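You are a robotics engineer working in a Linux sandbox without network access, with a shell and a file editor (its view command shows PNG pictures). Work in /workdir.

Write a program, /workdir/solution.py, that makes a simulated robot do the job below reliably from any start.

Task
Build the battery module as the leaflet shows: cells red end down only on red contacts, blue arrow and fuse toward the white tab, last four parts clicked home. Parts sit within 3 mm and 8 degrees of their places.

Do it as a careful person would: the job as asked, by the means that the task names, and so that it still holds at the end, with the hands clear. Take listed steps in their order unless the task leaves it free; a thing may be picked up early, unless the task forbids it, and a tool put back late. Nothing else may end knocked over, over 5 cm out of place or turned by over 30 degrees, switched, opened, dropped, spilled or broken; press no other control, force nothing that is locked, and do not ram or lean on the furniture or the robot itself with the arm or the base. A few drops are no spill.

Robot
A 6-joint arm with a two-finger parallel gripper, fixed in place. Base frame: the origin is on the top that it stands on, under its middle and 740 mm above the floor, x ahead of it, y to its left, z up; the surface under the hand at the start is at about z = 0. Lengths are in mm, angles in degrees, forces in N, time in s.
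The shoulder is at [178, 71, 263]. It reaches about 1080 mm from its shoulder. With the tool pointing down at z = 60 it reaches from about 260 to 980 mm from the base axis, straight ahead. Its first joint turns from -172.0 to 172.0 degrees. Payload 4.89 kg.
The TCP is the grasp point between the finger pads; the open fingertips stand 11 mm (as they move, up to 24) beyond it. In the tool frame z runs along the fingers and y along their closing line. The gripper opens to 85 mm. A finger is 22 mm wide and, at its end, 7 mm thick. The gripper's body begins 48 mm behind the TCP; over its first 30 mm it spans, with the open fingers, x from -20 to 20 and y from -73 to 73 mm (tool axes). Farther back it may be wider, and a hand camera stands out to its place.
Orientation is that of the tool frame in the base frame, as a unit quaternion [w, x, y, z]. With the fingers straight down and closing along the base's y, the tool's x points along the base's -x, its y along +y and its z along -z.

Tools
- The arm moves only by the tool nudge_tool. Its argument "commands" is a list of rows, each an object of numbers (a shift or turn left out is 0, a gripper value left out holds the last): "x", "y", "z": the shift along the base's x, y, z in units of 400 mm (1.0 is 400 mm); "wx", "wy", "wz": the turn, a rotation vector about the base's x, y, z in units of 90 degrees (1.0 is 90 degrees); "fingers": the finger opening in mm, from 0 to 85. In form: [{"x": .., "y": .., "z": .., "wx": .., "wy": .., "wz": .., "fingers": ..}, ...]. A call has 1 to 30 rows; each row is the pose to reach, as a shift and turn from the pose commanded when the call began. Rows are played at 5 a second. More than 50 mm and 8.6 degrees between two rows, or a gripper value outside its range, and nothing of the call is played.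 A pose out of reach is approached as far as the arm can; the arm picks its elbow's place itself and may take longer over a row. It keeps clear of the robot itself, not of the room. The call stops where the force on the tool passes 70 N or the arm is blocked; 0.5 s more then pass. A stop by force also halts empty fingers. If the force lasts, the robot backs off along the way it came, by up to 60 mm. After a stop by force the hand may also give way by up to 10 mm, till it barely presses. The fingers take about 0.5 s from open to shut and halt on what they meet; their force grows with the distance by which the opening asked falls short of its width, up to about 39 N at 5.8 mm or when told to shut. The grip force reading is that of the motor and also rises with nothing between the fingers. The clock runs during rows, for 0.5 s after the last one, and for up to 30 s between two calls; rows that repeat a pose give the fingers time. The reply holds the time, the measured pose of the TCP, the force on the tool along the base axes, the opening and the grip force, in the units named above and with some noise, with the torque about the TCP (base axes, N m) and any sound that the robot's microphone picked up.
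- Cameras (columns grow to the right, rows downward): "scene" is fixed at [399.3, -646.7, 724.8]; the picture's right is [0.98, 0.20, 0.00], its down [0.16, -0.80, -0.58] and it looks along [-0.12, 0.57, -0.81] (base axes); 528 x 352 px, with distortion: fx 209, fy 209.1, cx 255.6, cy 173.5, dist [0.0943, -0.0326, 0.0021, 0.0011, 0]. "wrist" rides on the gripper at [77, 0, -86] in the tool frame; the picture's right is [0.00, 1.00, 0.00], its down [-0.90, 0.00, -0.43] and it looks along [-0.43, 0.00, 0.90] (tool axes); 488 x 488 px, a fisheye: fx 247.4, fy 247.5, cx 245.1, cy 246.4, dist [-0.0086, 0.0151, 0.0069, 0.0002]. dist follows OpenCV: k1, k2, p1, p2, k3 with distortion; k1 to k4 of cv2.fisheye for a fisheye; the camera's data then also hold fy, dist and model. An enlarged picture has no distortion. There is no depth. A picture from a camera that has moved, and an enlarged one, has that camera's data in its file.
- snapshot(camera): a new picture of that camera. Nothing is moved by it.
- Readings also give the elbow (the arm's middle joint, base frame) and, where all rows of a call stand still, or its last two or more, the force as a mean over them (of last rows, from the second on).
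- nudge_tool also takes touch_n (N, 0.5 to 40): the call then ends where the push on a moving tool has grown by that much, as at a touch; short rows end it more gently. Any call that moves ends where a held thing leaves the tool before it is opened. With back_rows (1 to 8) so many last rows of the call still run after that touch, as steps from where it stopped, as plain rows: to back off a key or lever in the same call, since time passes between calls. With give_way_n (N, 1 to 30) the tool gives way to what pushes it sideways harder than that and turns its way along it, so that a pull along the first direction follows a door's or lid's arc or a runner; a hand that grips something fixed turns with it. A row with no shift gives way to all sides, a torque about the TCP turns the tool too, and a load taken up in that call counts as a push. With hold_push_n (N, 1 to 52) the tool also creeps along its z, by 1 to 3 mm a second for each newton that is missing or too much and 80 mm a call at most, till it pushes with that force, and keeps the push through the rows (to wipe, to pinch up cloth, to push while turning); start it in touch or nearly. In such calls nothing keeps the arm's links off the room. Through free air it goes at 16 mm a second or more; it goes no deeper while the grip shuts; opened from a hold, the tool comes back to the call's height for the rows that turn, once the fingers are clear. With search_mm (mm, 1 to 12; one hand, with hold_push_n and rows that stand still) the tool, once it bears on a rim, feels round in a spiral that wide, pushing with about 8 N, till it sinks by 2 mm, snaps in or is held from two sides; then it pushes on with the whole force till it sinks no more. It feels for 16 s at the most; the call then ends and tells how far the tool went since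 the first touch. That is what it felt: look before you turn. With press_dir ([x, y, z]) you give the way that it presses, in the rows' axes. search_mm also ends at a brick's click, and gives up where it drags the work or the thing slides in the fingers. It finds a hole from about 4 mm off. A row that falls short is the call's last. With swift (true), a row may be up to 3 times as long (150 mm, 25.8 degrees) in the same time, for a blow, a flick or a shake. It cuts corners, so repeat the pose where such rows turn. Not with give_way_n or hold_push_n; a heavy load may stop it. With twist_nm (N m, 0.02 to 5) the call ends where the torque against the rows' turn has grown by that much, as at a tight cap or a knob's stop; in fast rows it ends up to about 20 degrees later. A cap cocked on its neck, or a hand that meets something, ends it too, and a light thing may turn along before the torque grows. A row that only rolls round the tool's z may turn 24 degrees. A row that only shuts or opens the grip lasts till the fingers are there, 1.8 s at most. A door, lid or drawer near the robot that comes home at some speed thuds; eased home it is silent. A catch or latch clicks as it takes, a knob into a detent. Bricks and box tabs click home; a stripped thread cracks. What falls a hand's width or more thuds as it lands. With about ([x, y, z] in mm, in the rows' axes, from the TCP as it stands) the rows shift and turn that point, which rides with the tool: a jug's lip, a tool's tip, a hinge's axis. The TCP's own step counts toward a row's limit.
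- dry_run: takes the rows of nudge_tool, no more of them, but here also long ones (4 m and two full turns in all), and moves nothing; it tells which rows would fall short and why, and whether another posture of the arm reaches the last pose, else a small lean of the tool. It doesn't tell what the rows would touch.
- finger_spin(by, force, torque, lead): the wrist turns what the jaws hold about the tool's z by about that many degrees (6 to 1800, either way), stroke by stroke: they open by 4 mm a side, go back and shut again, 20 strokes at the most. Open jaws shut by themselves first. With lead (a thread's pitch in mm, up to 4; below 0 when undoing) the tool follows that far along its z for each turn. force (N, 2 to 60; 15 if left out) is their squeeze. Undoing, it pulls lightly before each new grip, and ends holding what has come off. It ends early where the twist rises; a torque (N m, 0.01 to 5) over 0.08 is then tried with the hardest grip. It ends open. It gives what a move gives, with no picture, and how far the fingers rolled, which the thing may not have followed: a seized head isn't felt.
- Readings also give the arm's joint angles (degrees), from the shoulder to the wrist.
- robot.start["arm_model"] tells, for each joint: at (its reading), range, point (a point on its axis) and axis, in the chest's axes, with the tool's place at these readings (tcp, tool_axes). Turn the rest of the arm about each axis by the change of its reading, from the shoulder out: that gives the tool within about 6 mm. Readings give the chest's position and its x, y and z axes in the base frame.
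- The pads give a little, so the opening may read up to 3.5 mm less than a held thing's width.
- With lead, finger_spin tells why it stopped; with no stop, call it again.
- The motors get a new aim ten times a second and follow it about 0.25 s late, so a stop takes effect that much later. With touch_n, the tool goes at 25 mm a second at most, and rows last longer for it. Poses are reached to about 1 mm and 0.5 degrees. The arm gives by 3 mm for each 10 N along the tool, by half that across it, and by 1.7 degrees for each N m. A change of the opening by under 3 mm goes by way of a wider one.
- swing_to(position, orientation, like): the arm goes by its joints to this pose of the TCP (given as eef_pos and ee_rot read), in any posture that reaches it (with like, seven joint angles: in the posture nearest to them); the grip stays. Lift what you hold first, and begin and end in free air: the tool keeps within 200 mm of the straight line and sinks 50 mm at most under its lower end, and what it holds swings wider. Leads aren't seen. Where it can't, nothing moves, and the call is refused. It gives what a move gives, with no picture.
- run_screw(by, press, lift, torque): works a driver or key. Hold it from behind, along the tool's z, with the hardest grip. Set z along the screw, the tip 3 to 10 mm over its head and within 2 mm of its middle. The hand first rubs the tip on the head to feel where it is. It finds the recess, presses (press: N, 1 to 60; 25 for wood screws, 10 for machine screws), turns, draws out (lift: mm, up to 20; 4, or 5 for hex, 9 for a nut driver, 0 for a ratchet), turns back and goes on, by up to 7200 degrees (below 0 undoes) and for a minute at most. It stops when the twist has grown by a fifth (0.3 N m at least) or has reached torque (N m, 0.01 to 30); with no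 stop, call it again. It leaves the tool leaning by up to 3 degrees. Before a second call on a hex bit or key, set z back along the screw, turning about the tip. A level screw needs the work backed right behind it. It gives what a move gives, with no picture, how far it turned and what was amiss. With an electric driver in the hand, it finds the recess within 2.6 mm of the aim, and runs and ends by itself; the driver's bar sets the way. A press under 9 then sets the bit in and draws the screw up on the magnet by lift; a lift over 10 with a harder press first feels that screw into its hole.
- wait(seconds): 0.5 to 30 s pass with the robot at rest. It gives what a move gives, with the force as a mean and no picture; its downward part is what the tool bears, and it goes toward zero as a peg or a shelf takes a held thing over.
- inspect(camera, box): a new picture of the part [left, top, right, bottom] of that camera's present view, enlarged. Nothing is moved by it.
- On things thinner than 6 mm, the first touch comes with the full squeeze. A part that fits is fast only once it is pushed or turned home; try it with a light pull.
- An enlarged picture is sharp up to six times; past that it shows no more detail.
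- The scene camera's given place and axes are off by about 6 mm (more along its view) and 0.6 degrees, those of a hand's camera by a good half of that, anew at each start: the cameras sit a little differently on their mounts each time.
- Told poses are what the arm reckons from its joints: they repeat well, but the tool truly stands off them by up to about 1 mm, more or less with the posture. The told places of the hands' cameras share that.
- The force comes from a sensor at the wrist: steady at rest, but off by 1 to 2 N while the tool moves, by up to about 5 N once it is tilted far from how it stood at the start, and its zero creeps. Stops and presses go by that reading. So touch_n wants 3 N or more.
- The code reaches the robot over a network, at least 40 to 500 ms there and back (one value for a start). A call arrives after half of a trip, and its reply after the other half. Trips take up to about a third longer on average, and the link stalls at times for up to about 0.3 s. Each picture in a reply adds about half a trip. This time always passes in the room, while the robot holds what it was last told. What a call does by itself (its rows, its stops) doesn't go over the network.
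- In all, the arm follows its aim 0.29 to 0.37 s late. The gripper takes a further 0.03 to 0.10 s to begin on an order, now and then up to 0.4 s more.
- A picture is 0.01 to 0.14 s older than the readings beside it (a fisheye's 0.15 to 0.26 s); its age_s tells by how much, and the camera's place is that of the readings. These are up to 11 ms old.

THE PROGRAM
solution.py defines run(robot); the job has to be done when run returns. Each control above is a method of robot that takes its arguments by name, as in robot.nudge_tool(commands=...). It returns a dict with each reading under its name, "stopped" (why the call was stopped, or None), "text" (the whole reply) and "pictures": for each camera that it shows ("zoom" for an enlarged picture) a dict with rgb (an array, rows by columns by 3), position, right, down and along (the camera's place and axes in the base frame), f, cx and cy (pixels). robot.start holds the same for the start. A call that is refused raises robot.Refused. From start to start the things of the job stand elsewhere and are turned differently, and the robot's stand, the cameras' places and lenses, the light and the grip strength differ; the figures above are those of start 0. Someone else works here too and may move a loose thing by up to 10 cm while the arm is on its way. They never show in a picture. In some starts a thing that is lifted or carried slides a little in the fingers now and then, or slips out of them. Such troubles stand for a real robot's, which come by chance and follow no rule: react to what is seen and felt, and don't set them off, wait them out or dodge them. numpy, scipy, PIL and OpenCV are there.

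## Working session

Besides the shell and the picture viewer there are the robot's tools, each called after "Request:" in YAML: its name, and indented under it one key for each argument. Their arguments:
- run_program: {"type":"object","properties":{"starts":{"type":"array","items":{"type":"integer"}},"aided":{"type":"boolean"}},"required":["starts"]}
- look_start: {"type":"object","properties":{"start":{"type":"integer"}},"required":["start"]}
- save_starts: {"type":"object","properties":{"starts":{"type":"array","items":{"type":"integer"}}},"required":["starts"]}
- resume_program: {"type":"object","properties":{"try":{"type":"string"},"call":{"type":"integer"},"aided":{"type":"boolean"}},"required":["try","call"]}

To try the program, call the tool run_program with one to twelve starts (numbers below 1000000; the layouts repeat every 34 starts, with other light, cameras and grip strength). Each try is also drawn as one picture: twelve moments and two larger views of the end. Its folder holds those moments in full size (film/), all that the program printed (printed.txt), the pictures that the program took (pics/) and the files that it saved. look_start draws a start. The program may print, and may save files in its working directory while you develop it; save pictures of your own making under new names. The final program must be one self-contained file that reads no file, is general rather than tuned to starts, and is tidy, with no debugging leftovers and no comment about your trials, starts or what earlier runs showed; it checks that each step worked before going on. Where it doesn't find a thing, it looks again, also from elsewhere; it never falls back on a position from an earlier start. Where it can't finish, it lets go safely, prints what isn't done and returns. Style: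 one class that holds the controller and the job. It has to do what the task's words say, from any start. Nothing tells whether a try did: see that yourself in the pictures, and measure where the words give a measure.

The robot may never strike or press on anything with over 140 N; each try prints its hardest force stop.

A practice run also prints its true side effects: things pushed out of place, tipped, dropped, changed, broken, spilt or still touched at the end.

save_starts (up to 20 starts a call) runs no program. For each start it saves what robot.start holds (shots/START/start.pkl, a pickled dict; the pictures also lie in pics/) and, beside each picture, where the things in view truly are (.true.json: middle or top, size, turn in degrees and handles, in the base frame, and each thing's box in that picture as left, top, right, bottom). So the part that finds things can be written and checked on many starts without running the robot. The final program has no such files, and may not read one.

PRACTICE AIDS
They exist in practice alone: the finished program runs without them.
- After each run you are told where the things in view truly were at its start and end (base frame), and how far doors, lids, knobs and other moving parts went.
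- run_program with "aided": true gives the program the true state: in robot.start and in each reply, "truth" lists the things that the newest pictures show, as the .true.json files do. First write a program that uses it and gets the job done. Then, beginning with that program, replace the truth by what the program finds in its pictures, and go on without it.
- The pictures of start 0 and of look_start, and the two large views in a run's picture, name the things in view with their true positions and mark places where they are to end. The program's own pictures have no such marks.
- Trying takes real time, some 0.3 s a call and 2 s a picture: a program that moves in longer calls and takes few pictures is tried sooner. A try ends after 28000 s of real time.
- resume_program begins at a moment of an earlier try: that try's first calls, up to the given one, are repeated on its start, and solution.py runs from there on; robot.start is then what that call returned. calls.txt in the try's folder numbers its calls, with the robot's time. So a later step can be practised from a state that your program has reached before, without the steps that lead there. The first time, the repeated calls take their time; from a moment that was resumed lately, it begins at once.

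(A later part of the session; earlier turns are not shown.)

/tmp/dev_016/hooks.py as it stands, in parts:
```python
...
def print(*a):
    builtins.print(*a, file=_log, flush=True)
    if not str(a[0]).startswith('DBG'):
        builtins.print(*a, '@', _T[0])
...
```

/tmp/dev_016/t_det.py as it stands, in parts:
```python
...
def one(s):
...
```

```bash
cd /workdir; cat dev/p6_motion.py
```

```text
class ModuleBuilder:
    """The controller and the job.  A step that goes wrong raises RuntimeError and is tried anew."""

    def __init__(self, robot):
        self.robot = robot
        self.reading = robot.start
        self.aim = self.tool
        self.opening = OPEN
        self.lens = make_view(robot.start["pictures"]["wrist"])
        self.mount = inverse(self.tool) @ self.lens.pose
        self.mount_error = np.eye(4)
        self.steps = list(STEPS)
        self.base = None
        self.chart = None
        self.fixed = []
        self.things = []
        self.built = []
        self.held = None
        self.left_at = None
        self.snaps = 0
        self.failures = 0
        self.chance = np.random.default_rng(0)

    # ------------------------------------------------------------ readings and plain moves

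    @property
    def tool(self):
        w, x, y, z = self.reading["ee_rot"]
        pose = shift(*self.reading["eef_pos"])
        pose[:3, :3] = Rotation.from_quat([x, y, z, w]).as_matrix()
        return pose

    @property
    def force(self):
        return np.array(self.reading["wrist_force"])

    @property
    def gap(self):
        return self.reading["finger_gap"]

    def ask(self, control, **arguments):
        """Calls one of the robot's controls, and keeps count of the parts heard to snap in and to pop out."""
        try:
            reply = getattr(self.robot, control)(**arguments)
        except self.robot.Refused as refusal:
            raise RuntimeError(f"the robot refused: {refusal}") from refusal
        for line in reply["text"].splitlines():
            if line.startswith("heard:"):
                self.snaps += line.count("snap") - line.count("pop")
                print('DBG', line, self.snaps, control)  #DBG
        return reply

    def play(self, poses, **options):
        """Moves through poses that lie a row apart.  Returns whether the last one was reached."""
        for first in range(0, len(poses), 30):
            part = poses[first:first + 30]
            rows = [{**row, "fingers": float(self.opening)} for row in rows_between(self.aim, part)]
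            self.reading = self.ask("nudge_tool", commands=rows, **options)
            cut = bool(self.reading["stopped"]) or "out of reach" in self.reading["text"]
            self.aim = self.tool if cut else part[-1]
            if self.held and self.gap < self.held.grip.at.width and not holds(self.held.grip, self.gap):
                kind, self.held = self.held.kind, None
                raise RuntimeError(f"the {kind} has left the fingers")
            if cut:
                return False
        return True

    def arrive(self, poses):
        """Plays a way through free air.  It ends with a short row, which the arm meets most exactly, and a rest."""
        goal, before = poses[-1], ([self.aim] + poses)[-2]
        back = spot(before) - spot(goal)
        last = shift(*(3.0 * unit(back) if np.linalg.norm(back) > 3.0 else (0, 0, 3.0))) @ goal
        if not self.play(poses[:-1] + [last, goal, goal]):
            raise RuntimeError(f"the arm did not get there ({self.reading['stopped'] or 'out of reach'})")
        if np.linalg.norm(self.force) < 6:
            self.aim = self.tool

    def move(self, goal, step=45.0):
        self.arrive(straight(self.aim, goal, step))

    def feel(self, goal, push=5.0, step=4.0, slow=8.0):
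        """Moves toward the goal, the last stretch slowly.  Returns whether it touched something on the way."""
        ahead = spot(goal) - spot(self.aim)
        near = shift(*(-unit(ahead) * slow)) @ goal
        fast = straight(self.aim, near, step) if np.linalg.norm(ahead) > slow + 2 else []
        return not self.play(fast + straight(([self.aim] + fast)[-1], goal, 1.6), touch_n=push)

    def creep(self, floor, limit, unloaded):
        """Goes straight down bit by bit, till the tool is at floor, a snap or pop is heard, or it pushes with limit."""
        snaps = self.snaps
        for _ in range(50):
            if self.tool[2, 3] <= floor or self.snaps != snaps or self.force[2] - unloaded > limit:
                break
            self.play([shift(z=-0.8) @ self.aim])
            print('DBG creep', round(self.tool[2, 3] - floor, 1), self.force - [0, 0, unloaded])  #DBG

    def ease_off(self):
        self.play([shift(z=max(self.tool[2, 3] - self.aim[2, 3], 0.0)) @ self.aim] * 2)

    def set_fingers(self, opening):
        self.opening = min(opening, OPEN)
        self.play([self.aim] * 3)

    def back_off(self, length=HOVER):
        self.move(self.aim @ shift(z=-length), 15)

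    def withdraw(self):
        """Goes into free air, straight up or, with an empty hand, back along the fingers if there is more room."""
        self.aim = self.tool
        ways = [[shift(*(way * length)) @ self.aim for length in range(10, 260, 10)]
                for way in ([np.array([0, 0, 1.0])] + ([] if self.held else [-self.aim[:3, 2]]))]
        rooms = [np.minimum(self.free_room(way), 1.5) for way in ways]
        best = int(np.argmax([room[:10].sum() for room in rooms]))
        self.play(ways[best][:max(np.argmax(rooms[best]), 2) + 1])

    # ------------------------------------------------------------ planning ways

    def obstacles(self, but=None, wary=False):
        """wary widens the tall loose things by as far as someone may have moved them."""
        found = [(thing.pose, thing.solids) for thing in self.fixed + self.things + self.built if thing is not but]
        for thing in self.things if wary else ():
            if thing.kind in ("cell", "case") and rest_of(thing.pose) != SIDE:
                solid = thing.solids[-1]
                found.append((shift(*thing.pose[:2, 3]), [disc(solid.half[0] + 100, 0, solid.upper[0, 2] + RACK_Z)]))
        return found + [(np.eye(4), STAND)]

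    def room(self, poses, opening, load=None, but=None, wary=False):
        """For each tool pose, the least clearance as a share of what it should be: 1 is enough."""
        poses = np.array(poses)
        reached, _, links, radii = posture(poses)
        balls = hand_balls(opening)
        off_table = balls[:, 4] > 3
        if load is not None:
            balls, off_table = np.vstack([balls, load]), np.append(off_table, np.zeros(len(load), bool))
        centres = np.concatenate([np.einsum("nij,bj->nbi", poses[:, :3, :3], balls[:, :3]) + poses[:, None, :3, 3],
                                  links], axis=1)
        gaps = np.where(np.append(off_table, np.ones(len(radii), bool)), centres[..., 2], np.inf)
        for pose, solids in self.obstacles(but, wary):
            reach = 130 + max(np.linalg.norm(np.abs(solid.middle) + solid.half) for solid in solids)
            near = np.sum((centres - pose[:3, 3]) ** 2, axis=-1) < reach ** 2
            gaps[near] = np.minimum(gaps[near], distance(solids, carry(inverse(pose), centres[near])))
        share = (gaps - np.append(balls[:, 3], radii)) / np.append(balls[:, 4], np.full(len(radii), 20.0))
        return np.where(reached, np.minimum(share.min(axis=1), 3.0), -9.0)

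    def free_room(self, poses, wary=False):
        """The room for the hand as it is now, with what it holds."""
        if self.held is None:
            return self.room(poses, self.opening, wary=wary)
        rims = np.vstack([rim[::3 if solid.round else 1] for solid in self.held.solids for rim in (solid.lower, solid.upper)])
        load = np.column_stack([carry(self.held.in_hand, rims), np.tile([3.0, 10.0], (len(rims), 1))])
        return self.room(poses, self.held.grip.at.width, load, wary=wary)

    def in_reach(self, poses):
        picks = np.unique(np.linspace(0, len(poses) - 1, 30).round().astype(int))
        reply = self.ask("dry_run", commands=rows_between(self.aim, [poses[k] for k in picks]))
        return "fall short" not in reply["text"]

    def way_to(self, goal, wary):
        """The lowest clear way: out and up, round the first joint, and down and in."""
        start = self.aim
        needed = np.clip(self.free_room([start, goal]).min() - 0.15, -9.0, 1.0 if wary else 0.7)
        lowest, far, checks = min(start[2, 3], goal[2, 3]), apart(start, goal) > 120, 0
        for rise, bulge, slant in sorted(itertools.product(range(0, 400, 25), (0, 80, 160), (400, 30)), key=lambda way: sum(way[:2])):
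            up, down = (way_up(pose, lowest + rise, slant) for pose in (start, goal))
            crossing = swing_round(up[-1], down[-1], bulge)
            if self.free_room(crossing, far and wary).min() < (1.0 if rise or far else needed):
                continue
            way = joined(up) + crossing + joined(down[::-1])
            if self.free_room(joined([start] + way, 16.0)).min() >= needed:
                if self.in_reach(way):
                    return way
                checks += 1
                print('DBG dry run falls short', rise, bulge, spot(goal))  #DBG
                if checks == 8:
                    break
        return None

    def travel(self, *goals):
        """Goes to the first of the goals that a clear way leads to, and returns its number."""
        for wary, (number, goal) in itertools.product((True, False), enumerate(goals[:6])):
            way = self.way_to(goal, wary)
            if way is not None:
                if number or not wary: print('DBG travel option', number, wary)  #DBG
                self.arrive(way)
                return number
        print('DBG no way', spot(self.aim), [spot(g) for g in goals[:3]], self.free_room([self.aim, *goals[:6]]))  #DBG
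        raise RuntimeError("there is no clear way")

    def effort(self, goals):
        """How far the last joint has to turn for each goal, with a charge for the ends of its range."""
        rolls = posture(np.array([self.aim, *goals]))[1]
        return np.abs(rolls[1:] - rolls[0]) + 4 * np.maximum(np.abs(rolls[1:]) - 140, 0)

    def scatter(self, size, count):
        """Random numbers that grow with the failures at this step, so that no try repeats the one before."""
        return self.chance.uniform(-size, size, count) * min(self.failures, 4)

    # ------------------------------------------------------------ looking

    def take_picture(self, picture):
        view = make_view(picture, self.mount_error)
        view.screens = [(self.tool, finger_solids(self.gap))]
        return view

    def snapshot(self):
        view = self.take_picture(self.ask("snapshot", camera="wrist")["pictures"]["wrist"])
        if self.held:
            view.screens.append((self.tool @ self.held.in_hand, self.held.solids))
        return view

    def close_up(self, shape, pose, margin=8.0):
        """An enlarged picture of the place where this shape should be."""
        points = carry(pose, np.vstack([rim for solid in shape.solids for rim in (solid.lower, solid.upper)]))
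        self.lens.pose = self.tool @ self.mount @ self.mount_error
        pixels = project(self.lens, points)
        nearest = np.linalg.norm(points - spot(self.lens.pose), axis=1).min()
        half = max(np.ptp(pixels, axis=0).max() / 2 + margin * self.lens.focal[0] / nearest, 30.0)
        size = np.array(self.lens.rgb.shape[1::-1])
        middle = np.clip((pixels.min(axis=0) + pixels.max(axis=0)) / 2, 40, size - 40)
        box = [*np.maximum(middle - half, 0), *np.minimum(middle + half, size)]
        reply = self.ask("inspect", camera="wrist", box=[int(round(edge)) for edge in box])
        return self.take_picture(reply["pictures"]["zoom"])

    def overview(self, place, facing):
        """A wide picture from high above the place, or from as near to that as the arm gets."""
        middle = SHOULDER[:2] + polar(600, 0.8 * bearing(place - SHOULDER[:2]))
        goals = [hand(*(place + share * (middle - place) + polar(self.mount[0, 3], yaw)), 340, yaw)
                 for share in (0.0, 0.2, 0.4, 0.6) for yaw in facing + np.array([180, 0, 150, 210])]
        if not self.held:
            self.opening = OPEN
        self.travel(*(goal for goal, room in zip(goals, self.free_room(goals)) if room >= 1))
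        return self.snapshot()

    def look_from_above(self, thing, anew=False):
        """Brings the hand over the thing, where nothing hides it from the camera; anew, to see it from another side."""
        shape, eye = SHAPES[thing.kind], spot(self.aim @ self.mount)
        middle = carry(thing.pose, [0, 0, shape.height / 2])
        top = max(carry(thing.pose, rim)[:, 2].max() for solid in shape.solids for rim in (solid.lower, solid.upper))
        goals = [hand(*middle[:2], top, yaw, lean) @ shift(z=-110) for lean in (0, 15, -15, 30, -30, 45, -45)
                 for yaw in range(0, 360, 30)]
        self.opening = OPEN
        cost = self.effort(goals) + 15 * np.array([180 - tilt(goal) for goal in goals]) + self.scatter(60, len(goals))
        if anew:
            cost += [20 * max(110 - np.linalg.norm(spot(goal @ self.mount) - eye), 0) for goal in goals]
        ranked = [k for k in np.argsort(cost) if self.free_room([goals[k]])[0] >= 1][:24]
        ranked.sort(key=lambda k: cost[k] + 1500 * self.covered(thing, goals[k]))
        self.travel(*(goals[k] for k in ranked))

    def covered(self, thing, tool):
        """The share of the thing that others hide from the camera, with the tool at this pose."""
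        rims = np.vstack([thing.solids[0].lower[::3], thing.solids[0].upper[::3]])
        return np.mean(hidden(carry(thing.pose, rims), spot(tool @ self.mount), self.screens_near(thing)))

    def screens_near(self, thing):
        others = [other for other in self.things + self.built if other is not thing and other.kind not in FURNITURE]
        return [(other.pose, other.solids) for other in others if apart(other.pose, thing.pose) < 160] + [(np.eye(4), STAND[:1])]

    def find_base(self):
        """The base's rough pose, from where the hand is or from an arc of places round the robot."""
        self.move(shift(z=340 - self.aim[2, 3]) @ self.aim)
        for azimuth in (None, *(bearing(spot(self.aim)) + change for change in (0, 35, -35, 70, 105, -70))):
            try:
                view = self.snapshot() if azimuth is None else self.overview(polar(560, azimuth), azimuth + 90)
            except RuntimeError:
                continue
            for _, pose in matches(make_chart([view], shift(*view.pose[:2, 3]), (450, 450)), BASE_PATTERN, 1, 0.6):
                return pose
        raise RuntimeError("the base is not to be seen")

    def set_up(self):
        """Finds the base and the things round it, and measures on the base how the camera sits on the hand."""
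        self.mount_error, self.fixed = np.eye(4), []
        self.base = self.find_base()
        views = [self.overview(carry(self.base, [*place, 0])[:2], bearing(self.base[:3, 0])) for place in LOOKOUTS[:3]]
        for _, pose in matches(make_chart(views, self.base, (120, 120)), BASE_PATTERN, 1, 0.5):
            self.base = pose
        self.take_stock(views)
        x, y = self.base[:2, 3]
        straight_on = bearing(spot(self.base) - SHOULDER) - 15
        rolls = np.array([135, 45, -45, -135]) * np.sign(posture(self.aim[None])[1][0] + 0.01)
        close = []
        for roll, z in zip(rolls, (200, 110, 200, 110)):
            goals = [hand(x, y, z + more, straight_on - roll + change) for more in (0, 40, 80) for change in (0, 20, -20)]
            self.travel(*(goal for goal, room in zip(goals, self.free_room(goals)) if room >= 1.5))
            close.append(self.close_up(SHAPES["base"], self.base))
        self.base, self.mount_error, support = calibrate(close, self.base)
        print('DBG cal', round(support, 2), spot(self.base), bearing(self.base[:3, 0]), spot(self.mount_error), rotation_vector(self.mount_error))  #DBG
        if support < 0.6:
            raise RuntimeError("the base's contacts are not to be made out")
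        for view in views:
            view.pose = view.pose @ self.mount_error
        self.fixed = []
        self.take_stock(views)
        self.survey(views)

    def take_stock(self, views):
        """Finds the parts that are not built in yet, and what else stands on the table."""
        astray = [thing for thing in self.things if thing.floor]
        known = self.fixed + astray + ([self.held] if self.held else [])
        wanted = Counter([step.kind for step in self.steps] + list(FURNITURE)) - Counter(thing.kind for thing in known)
        leaflets = [thing for thing in self.fixed if thing.kind == "leaflet"]
        self.chart = make_chart(views, self.base, CHART_SIZE)
        hide(self.chart, np.eye(4), STAND)
        hide(self.chart, self.base, SHAPES["fixture"].solids[1:])
        for thing in leaflets + astray + self.built:
            hide(self.chart, thing.pose, thing.solids)
        found = find_things(self.chart, wanted, 0.6 if self.failures < 3 else 0.45)
        self.fixed = [thing_at("fixture", self.base)] + leaflets + [thing for thing in found if thing.kind == "leaflet"]
        self.things = astray + [thing for thing in found if thing.kind != "leaflet"]
        print('DBG stock', [(t.kind, *carry(t.pose, [0, 0, SHAPES[t.kind].height / 2])[:2].round().astype(int).tolist(), round(t.score, 2)) for t in found if t.score < 0.85 or len(self.built) == 99], 'missing', dict(wanted - Counter(thing.kind for thing in found)))  #DBG

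    def survey(self, views=()):
        """Looks the table over, from more places as long as a tall thing or the next part is missing."""
        views = list(views)
        for count in range(3, len(LOOKOUTS) + 1, 2):
            if len(views) < count:
                places = [carry(self.base, [*place, 0])[:2] + self.scatter(15, 2) for place in LOOKOUTS[len(views):count]]
                for place in sorted(places, key=lambda place: np.linalg.norm(place - self.aim[:2, 3])):
                    views.append(self.overview(place, bearing(self.base[:3, 0])))
                self.take_stock(views)
            found = self.things + ([self.held] if self.held else [])
            missing = Counter(step.kind for step in self.steps) - Counter(thing.kind for thing in found)
            if count > min(self.failures, 8) and len(self.fixed) > 1 and not set(missing) & {"cell", "case", *(step.kind for step in self.steps[:1])}:
                return
        chart = make_chart(views, self.base, CHART_SIZE)
        for thing in self.fixed + self.things:
            if thing.kind in ("leaflet", "board", "cell"):
                hide(chart, thing.pose, thing.solids)
        strays = [find_stray(chart, kind, self.fixed + self.things + self.built) for kind in missing if kind in STRAY_COLOURS]
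        self.things += [stray for stray in strays if stray]

    def check_table(self, but=None):
        """Makes sure that the loose things near the hand still lie where they did."""
        view = self.snapshot()
        for thing in self.things:
            if thing is not but and thing.kind not in FURNITURE and thing.pattern:
                colour, z, points, enough = thing.pattern.patches[0]
                points = carry(upright(footing(thing.kind, thing.pose)), np.column_stack([points, 0 * points[:, 0] + z])[::7])
                eye, pixels = spot(view.pose), project(view, points)
                screens = self.screens_near(thing) + view.screens
                seen = (unit(eye - points)[:, 2] > 0.6) & (np.linalg.norm(pixels - view.centre, axis=1) < view.focal[0])
                seen &= within(view, pixels) & ~hidden(points, eye, screens)
                if seen.mean() > 0.9 and sample(colour_classes(view)[colour], pixels[seen]).max() < 0.3:
                    raise RuntimeError(f"the {thing.kind} has been moved")

    def locate(self, thing, views, span=15.0):
        """Fits a loose thing's shape to close pictures; it may lie askew on something."""
        shape, rest, screens = SHAPES[thing.kind], rest_of(thing.pose), self.screens_near(thing)
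        lying = resting(thing.kind, rest)
        place = footing(thing.kind, thing.pose)
        if span:
            yaws = range(0, 360 if rest == SIDE else max(shape.period, 1), 10)
            guesses = [standing(*place[:2, 3], thing.floor, yaw) @ lying for yaw in yaws]
            place = scan(views, shape, guesses, span, 2.5, screens) @ inverse(lying)
        level = upright(place)
        level[2, 3] = thing.floor
        fits = [fit(views, shape, level @ lying, [4, 4, 0, 0, 0, 8], level, screens=screens)]
        if thing.kind == "cell" and rest != SIDE and not thing.floor:
            eye = spot(views[-1].pose)
            raised = shift(*(RACK_Z * (eye - spot(level)) / (eye[2] - 50))) @ level
            raised[2, 3] = RACK_Z
            fits.append(fit(views, shape, raised @ lying, [4, 4, 0, 0, 0, 0], level, screens=screens))
        pose, support = max(fits, key=lambda result: result[1])
        if support < 0.8 and thing.kind != "case":
            starts = [place] + [level @ shift(z=4) @ turn(*polar(9, way)) for way in range(0, 360, 90)]
            for start in starts[:5 if thing.kind in ("board", "fuse") or rest == SIDE else 1]:
                askew = fit(views, shape, start @ lying, [5, 5, 6, 9, 9, 8], start, (4, 3, 2, 2, 1.2, 0.8, 0.8), screens)
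                if askew[1] > support + 0.06:
                    pose, support = askew[0], askew[1] - 0.05
        self.debug('locate', thing.kind, views, pose, support, screens, [round(f[1], 2) for f in fits])  #DBG
        return pose, support

    def examine(self, thing):
        """Goes over a loose thing and measures it; from two sides if it lies in some odd way.  Returns the pictures."""
        shape = SHAPES[thing.kind]
        self.look_from_above(thing)
        self.check_table(but=thing)
        views = [self.close_up(shape, thing.pose, 16)]
        pose, support = self.locate(thing, views)
        if thing.kind in LYING and (thing.floor or (self.failures and support < 0.7)):
            views = [self.close_up(shape, thing.pose, 40)]
            self.look_from_above(thing, anew=True)
            views.append(self.close_up(shape, thing.pose, 40))
            pose, support = self.locate(thing, views)
            free, merit = fit_freely(views, shape, carry(thing.pose, [0, 0, shape.height / 2]), self.screens_near(thing))
            self.debug('free', thing.kind, views, free, merit, self.screens_near(thing))  #DBG
            if merit > support + 0.05:
                pose, support = free, merit
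                thing.floor = footing(thing.kind, pose)[2, 3]
        self.confirm(thing, views[-1], pose, support)
        return views

    def confirm(self, thing, view, pose, support):
        """Takes over a measured pose, if the thing's edges and colours bear it out."""
        least = 0.6 if thing.kind in STRAY_COLOURS else 0.35
        if support < least or painted(view, SHAPES[thing.kind], pose, self.screens_near(thing)) < 0.4:
            thing.floor = 0.0
            raise RuntimeError(f"the {thing.kind} is not where it was seen")
        thing.pose = pose

    def look_in_hand(self):
        """Measures how the held part sits between the fingers, where it may have slid or swung."""
        held, shape = self.held, SHAPES[self.held.kind]
        guess, pivot = self.tool @ held.in_hand, self.tool @ held.grip.pivot
        view = self.close_up(shape, guess, 10)
        spread = [2, 1, 2, 1, 3, 1] if held.kind == "case" else [1.5, 0.5, 1.5, 0.4, 3, 0.5]
        slides = {(0.0, 0.0, 0.0)} | {tuple(np.round(way * length)) for way in (pivot[:3, 2], -np.eye(3)[2]) for length in (5, 10, 15, 20)}
        fits = []
        for slide, swing in itertools.product(slides, (0, 7, -7)):
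            frame = shift(*slide) @ pivot
            pose, support = fit([view], shape, frame @ turn(y=swing) @ inverse(pivot) @ guess, spread, frame, (3, 2, 1.2, 0.8, 0.8))
            fits.append((support - 0.007 * np.linalg.norm(slide) - 0.006 * abs(swing), pose))
        support, pose = max(fits, key=lambda result: result[0])
        self.debug('in hand', held.kind, [view], pose, support, (), spot(inverse(self.tool) @ pose) - spot(held.in_hand), rotation_vector(inverse(self.tool) @ pose @ inverse(held.in_hand)))  #DBG
        if support < 0.25:
            raise RuntimeError(f"the {held.kind} is not to be made out in the hand")
        held.in_hand = inverse(self.tool) @ pose
```

```bash
cd /workdir; cat dev/p7_job.py; cat dev/hooks.py
```

```text
    # ------------------------------------------------------------ taking and setting down

    def rank_grips(self, thing, goals):
        """The grips that there is room for, best first; those that also suit one of the goals come before all others."""
        grips = grips_of(thing.kind, thing.pose)
        if not grips:
            raise RuntimeError(f"the {thing.kind} lies so that it cannot be gripped")
        rooms = np.zeros(len(grips))
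        for opening in {grip.opening for grip in grips}:
            picks = [k for k, grip in enumerate(grips) if grip.opening == opening]
            poses = [pose for k in picks for pose in (grips[k].pose, grips[k].pose @ shift(z=-20), grips[k].pose @ shift(z=-HOVER),
                                                      shift(z=LIFT) @ grips[k].pose)]
            rooms[picks] = self.room(poses, opening, but=thing).reshape(-1, 4).min(axis=1)
        efforts, ranked = self.effort([grip.pose for grip in grips]), []
        for grip, room, effort, luck in zip(grips, rooms, efforts, self.scatter(0.4, len(grips))):
            if room > 0:
                grip.room, grip.suits = room, room > 0.4 and bool(self.seats_for(thing.kind, inverse(grip.pose) @ thing.pose, grip, goals))
                grip.cost = (0 if grip.suits else 5 + abs(grip.lean) / 20) + 6 * max(1 - room, 0) - 0.4 * min(room, 2) \
                    + effort / 200 - (grip.opening - grip.at.width) / 12 + grip.at.charge + luck
                if thing.kind == "fuse" and grip.suits:
                    grip.cost += abs(grip.lean - 33) / 30
                ranked.append(grip)
        return sorted(ranked, key=lambda grip: grip.cost)

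    def seats_for(self, kind, in_hand, grip, goals):
        """Those of the goals that a part can be brought to as it is held, best first."""
        steep = 63 if kind == "fuse" else 14
        goals = [goal for goal in goals if 180 - tilt(goal @ inverse(in_hand)) < steep]
        if not goals or not grip.at.builds or (kind == "cell" and (grip.lean or (len(self.built) >= 3 and grip.at.point[2] < 55))):
            return []
        tools = [shift(z=self.steps[0].clear) @ goal @ inverse(in_hand) for goal in goals]
        rooms = self.room(tools, grip.at.width + 6)
        costs = self.effort(tools) - 60 * np.minimum(rooms, 2)
        return [goals[k] for k in np.argsort(costs) if rooms[k] >= 0.8]

    def squeeze(self, thing, grip):
        """Shuts the fingers and makes sure that they have the part."""
        self.set_fingers(0.0)
        if not holds(grip, self.gap):
            self.set_fingers(0.0)
        if not holds(grip, self.gap):
            print('DBG missed gap', self.gap, self.force)  #DBG
            self.set_fingers(grip.opening)
            raise RuntimeError(f"the fingers missed the {thing.kind}")
        in_hand = inverse(self.tool) @ thing.pose
        in_hand[1, 3] -= (inverse(self.tool) @ grip.pose)[1, 3]
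        self.things = [other for other in self.things if other is not thing]
        self.held = Record(kind=thing.kind, solids=thing.solids, grip=grip, in_hand=in_hand)

    def take(self, thing, goals):
        """Looks closely at a part and picks it up.  Returns whether the grip suits the goals."""
        views = self.examine(thing)
        grips = self.rank_grips(thing, goals)[:8]
        grip = grips[self.travel(*(grip.pose @ shift(z=-HOVER) for grip in grips))]
        print('DBG grip', thing.kind, 'lean', grip.lean, 'room', round(grip.room, 2), 'suits', grip.suits, 'open', grip.opening)  #DBG
        on_part = inverse(thing.pose) @ grip.pose
        if self.covered(thing, self.tool) < 0.4:
            views.append(self.close_up(SHAPES[thing.kind], thing.pose))
            self.confirm(thing, views[-1], *self.locate(thing, views, span=0))
        grip.pose = thing.pose @ on_part
        self.opening = grip.opening
        self.move(grip.pose @ shift(z=-HOVER + 8))
        if self.feel(grip.pose, slow=5) and np.linalg.norm(spot(self.tool) - spot(grip.pose)) > 2.5:
            raise RuntimeError(f"the fingers met something on the way to the {thing.kind}")
        self.squeeze(thing, grip)
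        self.move(shift(z=LIFT) @ self.aim, 8)
        return grip.suits

    def let_go(self, spare=8.0):
        """Opens the fingers a little.  Returns the part, at the pose where it was left."""
        held, self.held = self.held, None
        thing = thing_at(held.kind, self.tool @ held.in_hand)
        self.set_fingers(max(self.gap, held.grip.at.width) + spare)
        return thing

    def set_down(self, pose):
        """Lowers the held part to this pose on the table and opens the fingers round it."""
        doubt = 0.0 if self.held.grip.at.builds else 10.0
        if not doubt:
            self.look_in_hand()
        tool = pose @ inverse(self.held.in_hand)
        self.move(shift(z=7 + doubt) @ tool, 15)
        if not self.feel(shift(z=-4) @ tool, 3.5, slow=11 + doubt) or self.tool[2, 3] > tool[2, 3] + 4 + doubt:
            raise RuntimeError(f"the {self.held.kind} did not come down on the table")
        thing = self.let_go()
        thing.pose = pose
        self.things.append(thing)
        return thing

    def regrip(self, thing, before, grip):
        """Turns the open fingers about a part that rests between them, and takes it again."""
        pivots = straight(self.aim @ before.pivot, grip.pose @ grip.pivot, 6.0, 6.0)
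        poses = [shift(z=2.5) @ pivot @ inverse(grip.pivot) for pivot in pivots]
        if not self.play(poses + [grip.pose] * 2):
            raise RuntimeError(f"the fingers met something at the {thing.kind}")
        self.squeeze(thing, grip)

    def plan_turns(self, place, rest):
        """The stations at which the held part is set down at place and gripped anew, till it rests as wanted.

        Each has the part's pose, the tool's pose that sets it down, and the next grip.
        """
        held, kind = self.held, self.held.kind
        now = rest_of(hand(0, 0, 0, 0, held.grip.lean) @ held.in_hand)
        frame = footing(kind, hand(0, 0, 0, 0, held.grip.lean) @ held.in_hand)
        pose = place @ turn(z=bearing(frame[:3, 0])) @ resting(kind, now)
        stations = [Record(pose=pose, tool=pose @ inverse(held.in_hand), grip=None)]
        while rest not in (None, rest_of(pose)) and abs(held.in_hand[1, 2]) < 0.5:
            lying = rest_of(pose) == SIDE
            forward = not lying or ((pose[:3, 2] @ place[:3, 0] > 0) == (rest == DOWN))
            height, middle = LYING[kind]
            end = max(middle - 18, 0)
            point = (-end if forward else end, 0, height) if lying else (0, 0, middle + end)
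            lean = (38 if lying else 50) if forward else -42
            grip = grip_of(place, pinch(point, 2 * height, 4, 1.5, ()), 0, lean, 8)
            stations[-1].grip = grip
            turned = turn(*(place[:3, 1] * (90 if forward else -90))) @ pose
            turned[:3, 3] += spot(place) - spot(footing(kind, turned))
            stations.append(Record(pose=turned, tool=turned @ inverse(pose) @ grip.pose, grip=None))
            pose = turned
        return stations

    def rearrange(self, rest=None):
        """Sets the held part down on an open stretch of the table, and turns it over there till it rests as wanted."""
        chart, kind = self.chart, self.held.kind
        table = chart_map(chart, "table", 0)[..., 0] > 0.6
        clear = cv2.distanceTransform(np.pad(table, 1).astype(np.uint8), cv2.DIST_L2, 3)[1:-1, 1:-1] * GRID
        points, clear = chart.points[::10, ::10].reshape(-1, 3), clear[::10, ::10].ravel()
        for thing in self.things:
            clear = np.minimum(clear, distance(thing.solids, carry(inverse(thing.pose), points)))
        radius = np.linalg.norm(points[:, :2] - SHOULDER[:2], axis=1)
        cost = np.linalg.norm(points - spot(self.base), axis=1) + 0.3 * np.linalg.norm(points[:, :2] - self.aim[:2, 3], axis=1) \
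            + 4 * np.maximum(100 - clear, 0) + 3 * np.maximum(np.abs(radius - 590) - 150, 0) + self.scatter(30, len(points))
        options = []
        for k in [k for k in np.argsort(cost) if clear[k] > SHAPES[kind].solids[0].half[0] + 30][:60]:
            for yaw in range(0, 360, 45):
                stations = self.plan_turns(standing(*points[k, :2], 0, yaw), rest)
                tools = [station.tool for station in stations] + [station.grip.pose for station in stations[:-1]]
                lifted = [shift(z=12) @ tool for tool in tools] + [tools[len(stations) - 1] @ shift(z=-HOVER)]
                room = self.room(lifted, self.held.grip.opening).min()
                if room >= 1.2:
                    options.append((cost[k] + self.effort(tools).max() - 80 * min(room, 2), stations))
            if len(options) > 24:
                break
        plans = [stations for _, stations in sorted(options, key=lambda option: option[0])]
        stations = plans[self.travel(*(shift(z=HOVER) @ stations[0].tool for stations in plans))]
        self.check_table()
        for station, following in zip(stations, stations[1:] + [None]):
            before = self.held.grip
            thing = self.set_down(station.pose)
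            if following:
                self.regrip(thing, before, station.grip)
                raised = [shift(z=25) @ tool @ station.grip.pivot for tool in (self.aim, following.tool)]
                raised[0][2, 3] = raised[1][2, 3] = max(raised[0][2, 3], raised[1][2, 3])
                self.arrive(straight(self.aim, raised[0] @ inverse(station.grip.pivot), 12)
                            + [pivot @ inverse(station.grip.pivot) for pivot in straight(*raised)])
        self.set_fingers(self.opening + 8)
        self.back_off()
        return thing

    def fetch(self, step, goals):
        """Takes a part for the step, so that it can be brought to one of the goals."""
        def trouble(thing):
            turns = {step.rest: 0, SIDE: 1 if step.rest == DOWN else 3}.get(rest_of(thing.pose), 2 if step.rest == DOWN else 4)
            return 1000 * turns + apart(thing.pose, self.base) + self.scatter(150, 1)[0] - 9000 * bool(thing.floor)

        if not any(thing.kind == step.kind for thing in self.things):
            raise RuntimeError(f"no {step.kind} is to be seen")
        thing = min((thing for thing in self.things if thing.kind == step.kind), key=trouble)
        for _ in range(3):
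            if self.take(thing, goals):
                return
            thing = self.rearrange(step.rest if step.kind in ("cell", "sleeve", "cap") else None)
        raise RuntimeError(f"the {step.kind} could not be gripped as it is needed")

    # ------------------------------------------------------------ building

    def goals_for(self, step):
        """The poses that the step's part may end in: all turns of it that look the same."""
        under = self.base if step.on == "base" else next(thing.pose for thing in self.built if thing.kind == step.on)
        return [under @ standing(*step.at, yaw) @ resting(step.kind, step.rest)
                for yaw in range(0, 360, SHAPES[step.kind].period or 15)]

    def way_in(self, step, tool):
        """The tool's poses from the step's entry to where the hand has done its part."""
        if step.kind == "case":
            stack = next(thing.pose for thing in self.built if thing.kind == "board")
            over_stack = shift(*(spot(stack) - spot(self.base))[:2]) @ tool
            return [shift(z=step.entry) @ over_stack, shift(z=48) @ over_stack, shift(z=20) @ tool, shift(z=step.slack) @ tool]
        stop = step.slack if step.click else -3.0
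        if step.kind == "cell" and step.clear:
            tips = carry(tool, [[side * 11, 0, tip_length(self.gap)] for side in (1, -1)])[:, 2].min()
            stop = CONTACT_Z + SHAPES["cell"].height + 1.5 - tips
        return [shift(z=step.entry) @ tool, shift(z=stop) @ tool]

    def enter(self, step, tool, way, unloaded):
        """Feels the held part along its way in.  Returns whether it got past all that it can catch on."""
        if step.kind == "fuse":
            self.creep(way[-1][2, 3], 4.0, unloaded)
        elif step.kind == "case":
            for pose in way:
                if self.feel(pose, 4.0, 2.4):
                    break
        else:
            self.feel(way[-1], 6.0, slow=step.slack + 4)
        print('DBG felt', spot(self.tool) - spot(tool), self.force, bool(self.reading["stopped"]))  #DBG
        return self.tool[2, 3] < (way[-1][2, 3] + 1.0 if step.click else max(way[-1][2, 3], tool[2, 3]) + step.slack)

    def insert(self, step, goals):
        """Brings the held part over its place and feels it in.  Where it catches: looks again, then tries to the sides."""
        held, snaps = self.held, self.snaps
        seats = self.seats_for(step.kind, held.in_hand, held.grip, goals)
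        self.left_at = goals[0]
        self.left_at = seats[self.travel(*(shift(z=step.entry + 12) @ seat @ inverse(held.in_hand) for seat in seats))]
        for aside in [None, None] + SIDE_STEPS:
            if aside is None:
                self.look_in_hand()
            tool = self.base @ shift(*(() if aside is None else aside)) @ inverse(self.base) @ self.left_at @ inverse(held.in_hand)
            entry, *way = self.way_in(step, tool)
            self.move(entry, 15)
            unloaded = self.force[2]
            entered = self.enter(step, tool, way, unloaded)
            if entered and step.click and self.snaps == snaps:
                self.creep(tool[2, 3] - 6, step.click, unloaded)
            if self.snaps < snaps:
                raise RuntimeError("a part has popped out")
            if entered or self.snaps > snaps:
                self.ease_off()
                return
            self.play(straight(self.aim, shift(z=entry[2, 3] + 3 - self.aim[2, 3]) @ self.aim, 8))
        raise RuntimeError(f"the {step.kind} does not go in")

    def inspect_built(self, step, goal):
        """Makes sure that the step's part sits in its place, and measures it and the part that it has moved along."""
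        shape, views = SHAPES[step.kind], []
        thing = thing_at(step.kind, goal)
        top, screens = carry(goal, [0, 0, shape.height * (step.rest == UP)]), self.screens_near(thing)
        under = next((other for other in self.built if other.kind == step.on and step.on != "case"), None)
        self.opening = OPEN
        self.built.append(thing)
        try:
            for yaws in ((0, 30, -30), (120, -120, 90, -90)):
                self.travel(*(hand(*top[:2], top[2] + 90, leaning(self.aim)[1] + yaw) for yaw in yaws))
                views.append(self.close_up(SHAPES[under.kind], under.pose) if under else self.close_up(shape, goal))
                starts = [scan(views, shape, [shift(z=z) @ goal], span, 1.5, screens) for z, span in ((0, 0), (0, 3), (6, 9), (14, 9))]
                fits = [fit(views, shape, start, [1.5, 1.5, 1.5, 1.5, 1.5, 3], screens=screens) for start in starts]
                pose, support = max(fits, key=lambda result: result[1] - 0.008 * np.linalg.norm(spot(result[0]) - spot(goal)))
                off, askew = spot(pose) - spot(goal), np.linalg.norm(rotation_vector(pose @ inverse(goal)))
                self.debug('built', step.kind, views, pose, support, screens, off, rotation_vector(pose @ inverse(goal)))  #DBG
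                seated = support > 0.56 and np.linalg.norm(off[:2]) < (4.5 if under else 3.5) and abs(off[2]) < 3.5 and askew < 7
                if seated:
                    break
        finally:
            self.built.pop()
        self.left_at = None
        if not seated:
            if support > 0.56:
                self.things.append(thing_at(step.kind, pose, floor=footing(step.kind, pose)[2, 3]))
            raise RuntimeError(f"the {step.kind} does not sit in its place")
        thing.pose = shift(*spot(pose)) @ shift(*-spot(goal)) @ goal
        if step.kind in ("bus plate", "board"):
            thing.pose = upright(pose)
        if under:
            screens, shape = [(thing.pose, thing.solids)], SHAPES[under.kind]
            pose, support = fit(views, shape, scan(views, shape, [under.pose], 3, 1.5, screens), [1.5, 1.5, 0.3, 0, 0, 2], screens=screens)
            print('DBG under', under.kind, round(support, 2), spot(pose) - spot(under.pose), spot(pose) - spot(self.base), round(bearing(pose[:3, 0]) - bearing(self.base[:3, 0]), 1))  #DBG
            if support > 0.4:
                under.pose = pose
        self.built.append(thing)

    def secure(self):
        """Presses with the fingertips on the parts that should have snapped in, as long as one of the snaps is lacking."""
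        due = [(step, thing) for step, thing in zip(STEPS, self.built) if step.click]
        for step, thing in due[-1:] if len(due) > 2 else due:
            if self.snaps < len(due):
                point, self.opening = spot(thing.pose) + self.base[:3, :3] @ PRESS_POINTS[thing.kind], 0.0
                goals = [hand(*point[:2], point[2] + tip_length(0) + 10, bearing(self.base[:3, 0]) + yaw) for yaw in (0, 180)]
                self.travel(*(goals[k] for k in np.argsort(self.effort(goals))))
                unloaded = self.force[2]
                self.move(shift(z=-5) @ self.aim)
                self.creep(self.aim[2, 3] - 12, step.click + 2 * self.failures, unloaded)
                self.back_off(30)
        if self.snaps < len(due):
            raise RuntimeError("a part has not clicked home")

    def build(self):
        """Does the next step, or as much of it as is left after a mishap."""
        step = self.steps[0]
        if self.left_at is None:
            self.secure()
            goals = self.goals_for(step)
            self.fetch(step, goals)
            self.insert(step, goals)
            self.let_go(6.0)
            self.back_off(30)
        self.inspect_built(step, self.left_at)
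        self.steps.pop(0)

    def recover(self):
        """Goes into free air, looks the table over anew, and frees the hand."""
        if self.left_at is not None and (self.held or apart(self.tool, self.base) > 120):
            self.left_at = None
        self.withdraw()
        if self.chart and self.steps:
            self.survey()
        if self.held:
            self.rearrange()

    def persist(self, action):
        """Tries an action till it works, with a recovery after each failure."""
        for self.failures in range(TRIES):
            try:
                if self.failures:
                    self.recover()
                return action()
            except RuntimeError as trouble:
                print(f"Trouble: {trouble}.")
        raise RuntimeError("too many tries have failed")

    def park(self):
        """Sets down what is still in the hand, and lifts the open hand clear."""
        for action in (self.withdraw, self.rearrange if self.held else None, self.lower_and_release, self.withdraw):
            try:
                if action:
                    action()
            except RuntimeError as trouble:
                print(f"Trouble: {trouble}.")

    def lower_and_release(self):
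        """Lowers a part that is still held till it touches what is under it, and lets go."""
        if self.held:
            self.feel(shift(z=-self.aim[2, 3]) @ self.aim)
            self.let_go()

    def run(self):
        try:
            self.persist(self.set_up)
            while self.steps:
                self.persist(self.build)
            self.persist(self.secure)
            print("The module is built.")
        except RuntimeError as trouble:
            undone = [step.kind for step in self.steps] or ["the last click"]
            print(f"Given up, as {trouble}.  Not done: {', '.join(undone)}.")
        self.park()


def run(robot):
    ModuleBuilder(robot).run()


# ---- development hooks (not part of the final program)
import pickle, time
np.set_printoptions(precision=1, suppress=True, linewidth=200)
_N = [0]; _T = [0]
_TR = [[]]
_ask = ModuleBuilder.ask
def _as(self, control, **arguments):
    r = _ask(self, control, **arguments)
    if control in ('inspect', 'snapshot'):
        _TR[0] = r.get('truth') or []
    return r
ModuleBuilder.ask = _as
def _true(kind, c, tight):
    ts = [t for t in _TR[0] if kind.split()[-1] == t['name'].split()[-1]]
    if not ts:
        return ''
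    t = min(ts, key=lambda t: np.linalg.norm(np.array(t['centre']) - c))
    return f"| true-est {np.array(t['centre']) - c} tilt {t['tilt']} yaw {t['yaw']}"
def _debug(self, what, kind, views, pose, support, screens, *more):
    _N[0] += 1
    shape = SHAPES[kind]
    v = views[-1]
    a = v.rgb.copy()
    for u in outline(v, shape, pose, [*screens, *v.screens])[1]:
        cv2.circle(a, (int(round(u[0] * 16)), int(round(u[1] * 16))), 14, (255, 255, 0), -1, cv2.LINE_AA, 4)
    cv2.putText(a, f'{_N[0]} {what} {kind} {support:.2f}', (4, 18), 0, 0.6, (255, 0, 255), 2)
    cv2.imwrite(f'd{_N[0]:03d}.jpg', a[:, :, ::-1])
    if what != 'locate' or len(views) > 1 or support < 0.6: pickle.dump(dict(what=what, kind=kind, views=[{k: x for k, x in vars(w).items() if k not in ('slopes', 'classes')} for w in views], pose=pose, screens=screens, tool=self.tool,
                     held=self.held), open(f'd{_N[0]:03d}.pkl', 'wb'))
    c = carry(pose, [0, 0, shape.height / 2])
    print(f'DBG {_N[0]} t{self.reading["time"]:.0f} {what} {kind} {support:.2f}', c, 'tilt', round(tilt(pose), 1), *more, _true(kind, c, 0))
ModuleBuilder.debug = _debug
_squeeze = ModuleBuilder.squeeze
def _sq(self, thing, grip):
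    _squeeze(self, thing, grip)
    print('DBG squeeze gap', self.gap, 'F', self.force, 'off', spot(inverse(self.tool) @ grip.pose))
ModuleBuilder.squeeze = _sq
_play = ModuleBuilder.play
def _pl(self, poses, **options):
    try:
        return _play(self, poses, **options)
    finally:
        t = self.reading['text']; _T[0] = self.reading['time']
        if (self.reading['stopped'] and 'touch_n' not in options) or 'out of reach' in t:
            print('DBG reply', self.reading['time'], spot(self.tool), self.force, self.gap, extra(self.reading))
ModuleBuilder.play = _pl
import builtins
_log = open('log.txt', 'w')
def print(*a):
    builtins.print(*a, file=_log, flush=True)
    if not str(a[0]).startswith('DBG'):
        builtins.print(*a, '@', _T[0])
_build = ModuleBuilder.build
def _bd(self):
    state = {k: v for k, v in vars(self).items() if k not in ('robot', 'reading', 'chart', 'lens')}
    if not self.failures:
        pickle.dump(state, open(f'state{len(self.built):02d}.pkl', 'wb'))
    print('DBG STEP', len(self.built), self.steps[0].kind, 't', self.reading['time'])
    return _build(self)
ModuleBuilder.build = _bd
KNOWN = ('time', 'eef_pos', 'ee_rot', 'wrist_', 'finger_gap', 'gripper_force', 'joint angles', 'elbow', 'chest', 'joints allow', 'mean force')
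def extra(reading):
    return [l[:110] for l in reading['text'].split('\n') if not l.startswith(KNOWN)]
def truth(self, *names):
    r = self.robot.snapshot(camera='scene')
    print('DBG truth', [(t['name'].split()[-1], *map(int, t['centre']), int(t['yaw']), t['tilt']) for t in r.get('truth', []) if any(n in t['name'] for n in names)])
```

```bash
cd /workdir; cat dev/t_det.py dev/env.py dev/ed.py dev/sim.py dev/resume.py dev/t_drops.py
```

```text
exec(open('/workdir/dev/env.py').read()); exec(open('/workdir/dev/data.py').read())
D=datasets()
def tool_of(r):
    w,x,y,z=r['ee_rot'];T=shift(*r['eef_pos']);T[:3,:3]=Rotation.from_quat([x,y,z,w]).as_matrix();return T
def hand_screen(v,d):
    st=d['start'];M=inverse(tool_of(st))@camera_pose(st['pictures']['wrist'])
    return (v.pose@inverse(M),finger_solids(85))
NAMES={'bus plate':'bus plate','spacer sleeve':'sleeve','guard board':'board','retainer cap':'cap','orange fuse':'fuse','module case':'case','module lid':'lid','green battery cell':'cell','cell rack':'rack','board rest':'rest','fuse block':'fuse block'}
WANT={k:1 for k in NAMES.values()};WANT['cell']=7;WANT['leaflet']=1
def one(s):
    d=D[s]
    v=make_view(pic(d['out'][0]));v.screens=[hand_screen(v,d)]
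    t0=time.time()
    f=matches(make_chart([v],standing(*spot(v.pose)[:2]),(450,450)),BASE_PATTERN,2,0.1)
    t1=time.time()
    B,E,sup=calibrate([make_view(pic(r)) for r in d['out'][-4:]],f[0][1])
    t2=time.time()
    b=d['base'];BT=standing(*b['centre'][:2],0,b['yaw']-90)@shift(-3.5)
    line=f"{s} base {[round(x[0],2) for x in f]} off {apart(f[0][1],BT):.1f} {wrap(bearing(f[0][1][:3,0])-bearing(BT[:3,0])):.0f} cal {sup:.2f} {apart(B,BT):.1f} {wrap(bearing(B[:3,0])-bearing(BT[:3,0])):.1f}"
    views=[make_view(pic(r),E) for r in d['out'][1:4]]
    for v,r in zip(views,d['out'][1:4]): v.screens=[hand_screen(make_view(pic(r)),d)]
    ch=make_chart(views,B,(400,620))
    hide(ch,np.eye(4),STAND);hide(ch,B,SHAPES['fixture'].solids[1:])
    t3=time.time()
    things=find_things(ch,WANT)
    t4=time.time()
    left=[t for t in d['T'] if t['name'] in NAMES]
    for th in things:
        if th.kind=='leaflet': line+=f' leaflet {th.score:.2f}';continue
        c=carry(th.pose,[0,0,SHAPES[th.kind].height/2])
        e=[np.linalg.norm(c[:2]-t['centre'][:2]) if NAMES[t['name']]==th.kind else 999 for t in left]
        if e and min(e)<15:
            left.pop(int(np.argmin(e)))
            if th.score<0.85 or min(e)>8 and th.kind!='fuse': line+=f' | {th.kind} {th.score:.2f} e{min(e):.0f}'
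        else: line+=f' | FALSE {th.kind} {th.score:.2f} {c.round()}'
    for t in left: line+=f" | MISSED {t['name']} {t['centre']}"
    for p in PATTERNS:
        if p.kind in('lid','sleeve','bus plate','cap','fuse','cell'):
            f=matches(ch,p,1,0.5)
            if f: line+=f' | 2nd {p.kind} {f[0][0]:.2f} {carry(inverse(B),spot(f[0][1]))[:2].round()}'
    return line+f' t {t1-t0:.1f} {t2-t1:.1f} {t3-t2:.1f} {t4-t3:.1f}'
if __name__=='__main__':
    for s in D: print(one(s))
import json,pickle,glob,sys,time
for _f in ('p1_geo','p2_shapes','p3_fit','p4_survey','p5_arm'): exec(open(f'/workdir/dev/{_f}.py').read())
np.set_printoptions(precision=2,suppress=True,linewidth=160)
def loadpic(f):
    f=f[:-4] if f.endswith('.png') else f
    p=json.load(open(f+'.json'));p['rgb']=cv2.imread(f+'.png')[:,:,::-1].copy();return p
def draw(view,shape,pose,screens=(),img=None,col=(255,255,0)):
    a=view.rgb.copy() if img is None else img
    _,px,_,_=outline(view,shape,pose,[*screens,*view.screens])
    for u in px: cv2.circle(a,(int(round(u[0]*16)),int(round(u[1]*16))),12,col,-1,cv2.LINE_AA,4)
    return a
def sheet(ims,n,out='/workdir/dev/m.png',scale=1):
    H=max(i.shape[0] for i in ims);W=max(i.shape[1] for i in ims);o=[]
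    for i in ims:
        c=np.zeros((H,W,3),np.uint8);c[:i.shape[0],:i.shape[1]]=i;o.append(c)
    while len(o)%n:o.append(o[0]*0)
    a=np.vstack([np.hstack(o[k:k+n]) for k in range(0,len(o),n)])
    if scale!=1:a=cv2.resize(a,None,fx=scale,fy=scale,interpolation=cv2.INTER_AREA)
    cv2.imwrite(out,a[:,:,::-1])
def rectify(view,pose,half,ppm=5):
    t=np.arange(-half*ppm,half*ppm+1)/ppm;X,Y=np.meshgrid(t,-t)
    return sample(view.rgb,project(view,carry(pose,np.dstack([X,Y,0*X]))))
def grid(a,half,ppm,step=10):
    a=a.copy()
    for k in range(-int(half//step)*step,int(half)+1,step):
        q=int(round((k+half)*ppm));a[q,::4]=(255,255,0) if k else (255,0,255);a[::4,q]=(255,255,0) if k else (255,0,255)
    return a
def loadd(f):
    d=pickle.load(open(f,'rb'));d['views']=[Record(**w,slopes={},classes={}) for w in d['views']];return d
def sharp(V,sh,p,screens=()):
    t=[]
    for v in V:
        _,px,n,sc=outline(v,sh,p,[*screens,*v.screens]);c=contrast(slopes(v,0.2*sc),px,n);t.append(np.mean(c/(c+0.1)))
    return np.mean(t)
def tune(sets,make,P,spread=[2,2,0,0,0,3],steps=(0.4,0.4,0.2,0.2,0.1,0.1)):
    for step in steps:
        for d in sets: d['pose']=fit(d['views'],make(**P),d['pose'],spread,reaches=(1.2,0.8),screens=d['screens'])[0]
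        for k in P:
            sc=[np.mean([sharp(d['views'],make(**{**P,k:P[k]+j*step}),d['pose'],d['screens']) for d in sets]) for j in(-2,-1,0,1,2)];P[k]=round(P[k]+(np.argmax(sc)-2)*step,2)
    print({k:float(v) for k,v in P.items()},[round(fit(d['views'],make(**P),d['pose'],spread,screens=d['screens'])[1],2) for d in sets])
def sub(f,a,b):
    f='/workdir/dev/'+f
    s=open(f).read(); assert s.count(a)==1,(f,a,s.count(a)); open(f,'w').write(s.replace(a,b))
def cut(f,a,b,new):
    f='/workdir/dev/'+f
    s=open(f).read(); i=s.index(a); j=s.index(b,i) if b else len(s); open(f,'w').write(s[:i]+new+s[j:])
P1,P2,P3,P4,P5,P6,P7,H='p1_geo.py p2_shapes.py p3_fit.py p4_survey.py p5_arm.py p6_motion.py p7_job.py hooks.py'.split()
exec(open('/workdir/dev/env.py').read())
exec(''.join(l for f in ('p6_motion','p7_job') for l in open(f'/workdir/dev/{f}.py') if not l.rstrip().endswith('#DBG')))
class Fake:
    Refused=ValueError
    start=pickle.load(open('/workdir/shots/0/start.pkl','rb'))
    def dry_run(self,commands): return {'text':''}
def state(run,step):
    s=ModuleBuilder(Fake()); vars(s).update(pickle.load(open(f'/workdir/runs/{run}/state{step:02d}.pkl','rb'))); s.steps=list(STEPS[step:]); s.opening=OPEN
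    return s
def show(gs,n=5):
    for g in gs[:n]: print('   pt',g.at.point,'w',g.at.width,'lean',g.lean,'open',g.opening,'room %.2f'%g.room,'suits',g.suits,'cost %.2f'%g.cost)
NAMES={'bus plate':'bus plate','spacer sleeve':'sleeve','guard board':'board','retainer cap':'cap','orange fuse':'fuse','module case':'case','module lid':'lid','green battery cell':'cell','cell rack':'rack','board rest':'rest','fuse block':'fuse block'}
def layout(n):
    al={}
    for f in ('scene','wrist'):
        for x in json.load(open(f'/workdir/shots/{n}/pics/000_{f}.true.json'))['things']: al[x['name'],tuple(x['centre'])]=x
    s=ModuleBuilder(Fake()); s.things=[]
    for x in al.values():
        c=x['centre']
        if x['name']=='contact base': s.base=standing(*c[:2],0,x['yaw']-90)@shift(-3.5); s.fixed=[thing_at('fixture',s.base)]
        elif x['name'] in NAMES:
            k=NAMES[x['name']]
            if x['tilt']>45:
                p=standing(*c[:2],0,x['yaw']-90*(k=='fuse'))@resting(k,SIDE)
                if k=='fuse': p=p@shift(z=6)
            else: p=standing(*c[:2],x['foot_top_z'][0] if k=='cell' else 0,x['yaw']-90*(k!='rack'))
            s.things.append(thing_at(k,p)); s.things[-1].true=x
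    return s

def restored(robot, folder, step):
    robot.start = {**robot.start, 'pictures': robot.snapshot(camera='wrist')['pictures']}
    self = ModuleBuilder(robot)
    aim = self.aim
    vars(self).update(pickle.load(open(f'/workdir/runs/{folder}/state{step:02d}.pkl', 'rb')))
    self.aim, self.steps = aim, list(STEPS[step:])
    self.set_up = self.survey
    return self
import re,glob,sys,numpy as np
for d in sorted(glob.glob(sys.argv[1])):
    L=open(d+'/log.txt').read().split('\n')
    base=[l for l in L if 'DBG cal' in l][0].split('[')[1].split(']')[0]
    for i,l in enumerate(L):
        if 'left the fingers' in l:
            r=[m for m in L[max(i-2,0):i+2] if 'DBG reply' in m]
            print(d[-3:], 'base',base[:14],'at', r[0].split('[')[1].split(']')[0] if r else '?', end=' -> ')
            for m in L[i+1:i+14]:
                if 'Trouble' in m: print(m[13:40],end='; ')
                if 'locate' in m: print(re.sub(r'\[0\.\d+(, 0\.\d+)?\]','',m.split('locate')[1])[:90],end=''); break
            print()
```

```bash
cd /workdir; cat > /tmp/cmp.py <<'E'
import sys
src=open('/workdir/dev/t_det.py').read().split("if __name__")[0]
if sys.argv[1]=='old':
    env=open('/workdir/dev/env.py').read().replace("/workdir/dev/{_f}","/tmp/dev_016/{_f}")
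    src=src.replace("exec(open('/workdir/dev/env.py').read())","exec(ENV)"); ENV=env
exec(src)
for s in (50,61): print(one(s))
E
python3 /tmp/cmp.py old; echo; python3 /tmp/cmp.py new; cat dev/data.py
```

```text
50 base [0.99] off 5.3 0 cal 0.98 1.9 -0.5 leaflet 0.99 | FALSE rest 0.92 [  85. -182.    4.] | MISSED board rest [750.0, -240.0, 5.0] | 2nd lid 0.72 [-123. -483.] t 1.8 1.3 0.0 5.3
61 base [1.0] off 3.5 0 cal 0.98 2.5 -0.0 leaflet 0.99 | MISSED green battery cell [682.0, -59.0, 33.0] | MISSED green battery cell [621.0, -73.0, 33.0] t 2.3 1.3 0.0 7.9

50 base [0.99] off 5.3 0 cal 0.98 1.9 -0.5 leaflet 0.99 | FALSE rest 0.92 [  85. -182.    4.] | MISSED board rest [750.0, -240.0, 5.0] | 2nd lid 0.72 [-123. -483.] | 2nd sleeve 0.95 [-27. 234.] t 2.0 1.4 0.0 5.4
61 base [1.0] off 3.5 0 cal 0.98 2.5 -0.0 leaflet 0.99 | MISSED green battery cell [682.0, -59.0, 33.0] | MISSED green battery cell [621.0, -73.0, 33.0] | 2nd sleeve 1.00 [ 231. -222.] t 1.7 1.2 0.1 6.0
def truth_of(d):
    T={}
    out=[]
    for r in [d['start']]+d['out']:
        for t in r['truth']:
            if not any(o['name']==t['name'] and np.hypot(*(np.array(o['centre'][:2])-t['centre'][:2]))<5 for o in out): out.append(t)
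    return out
def datasets():
    D={}
    for f in sorted(glob.glob('/workdir/runs/01[01]_start*/survey.pkl')):
        s=int(f.split('start')[1].split('/')[0]); d=pickle.load(open(f,'rb')); d['T']=truth_of(d); D[s]=d
    return D
def pic(r): return list(r['pictures'].values())[0]
```

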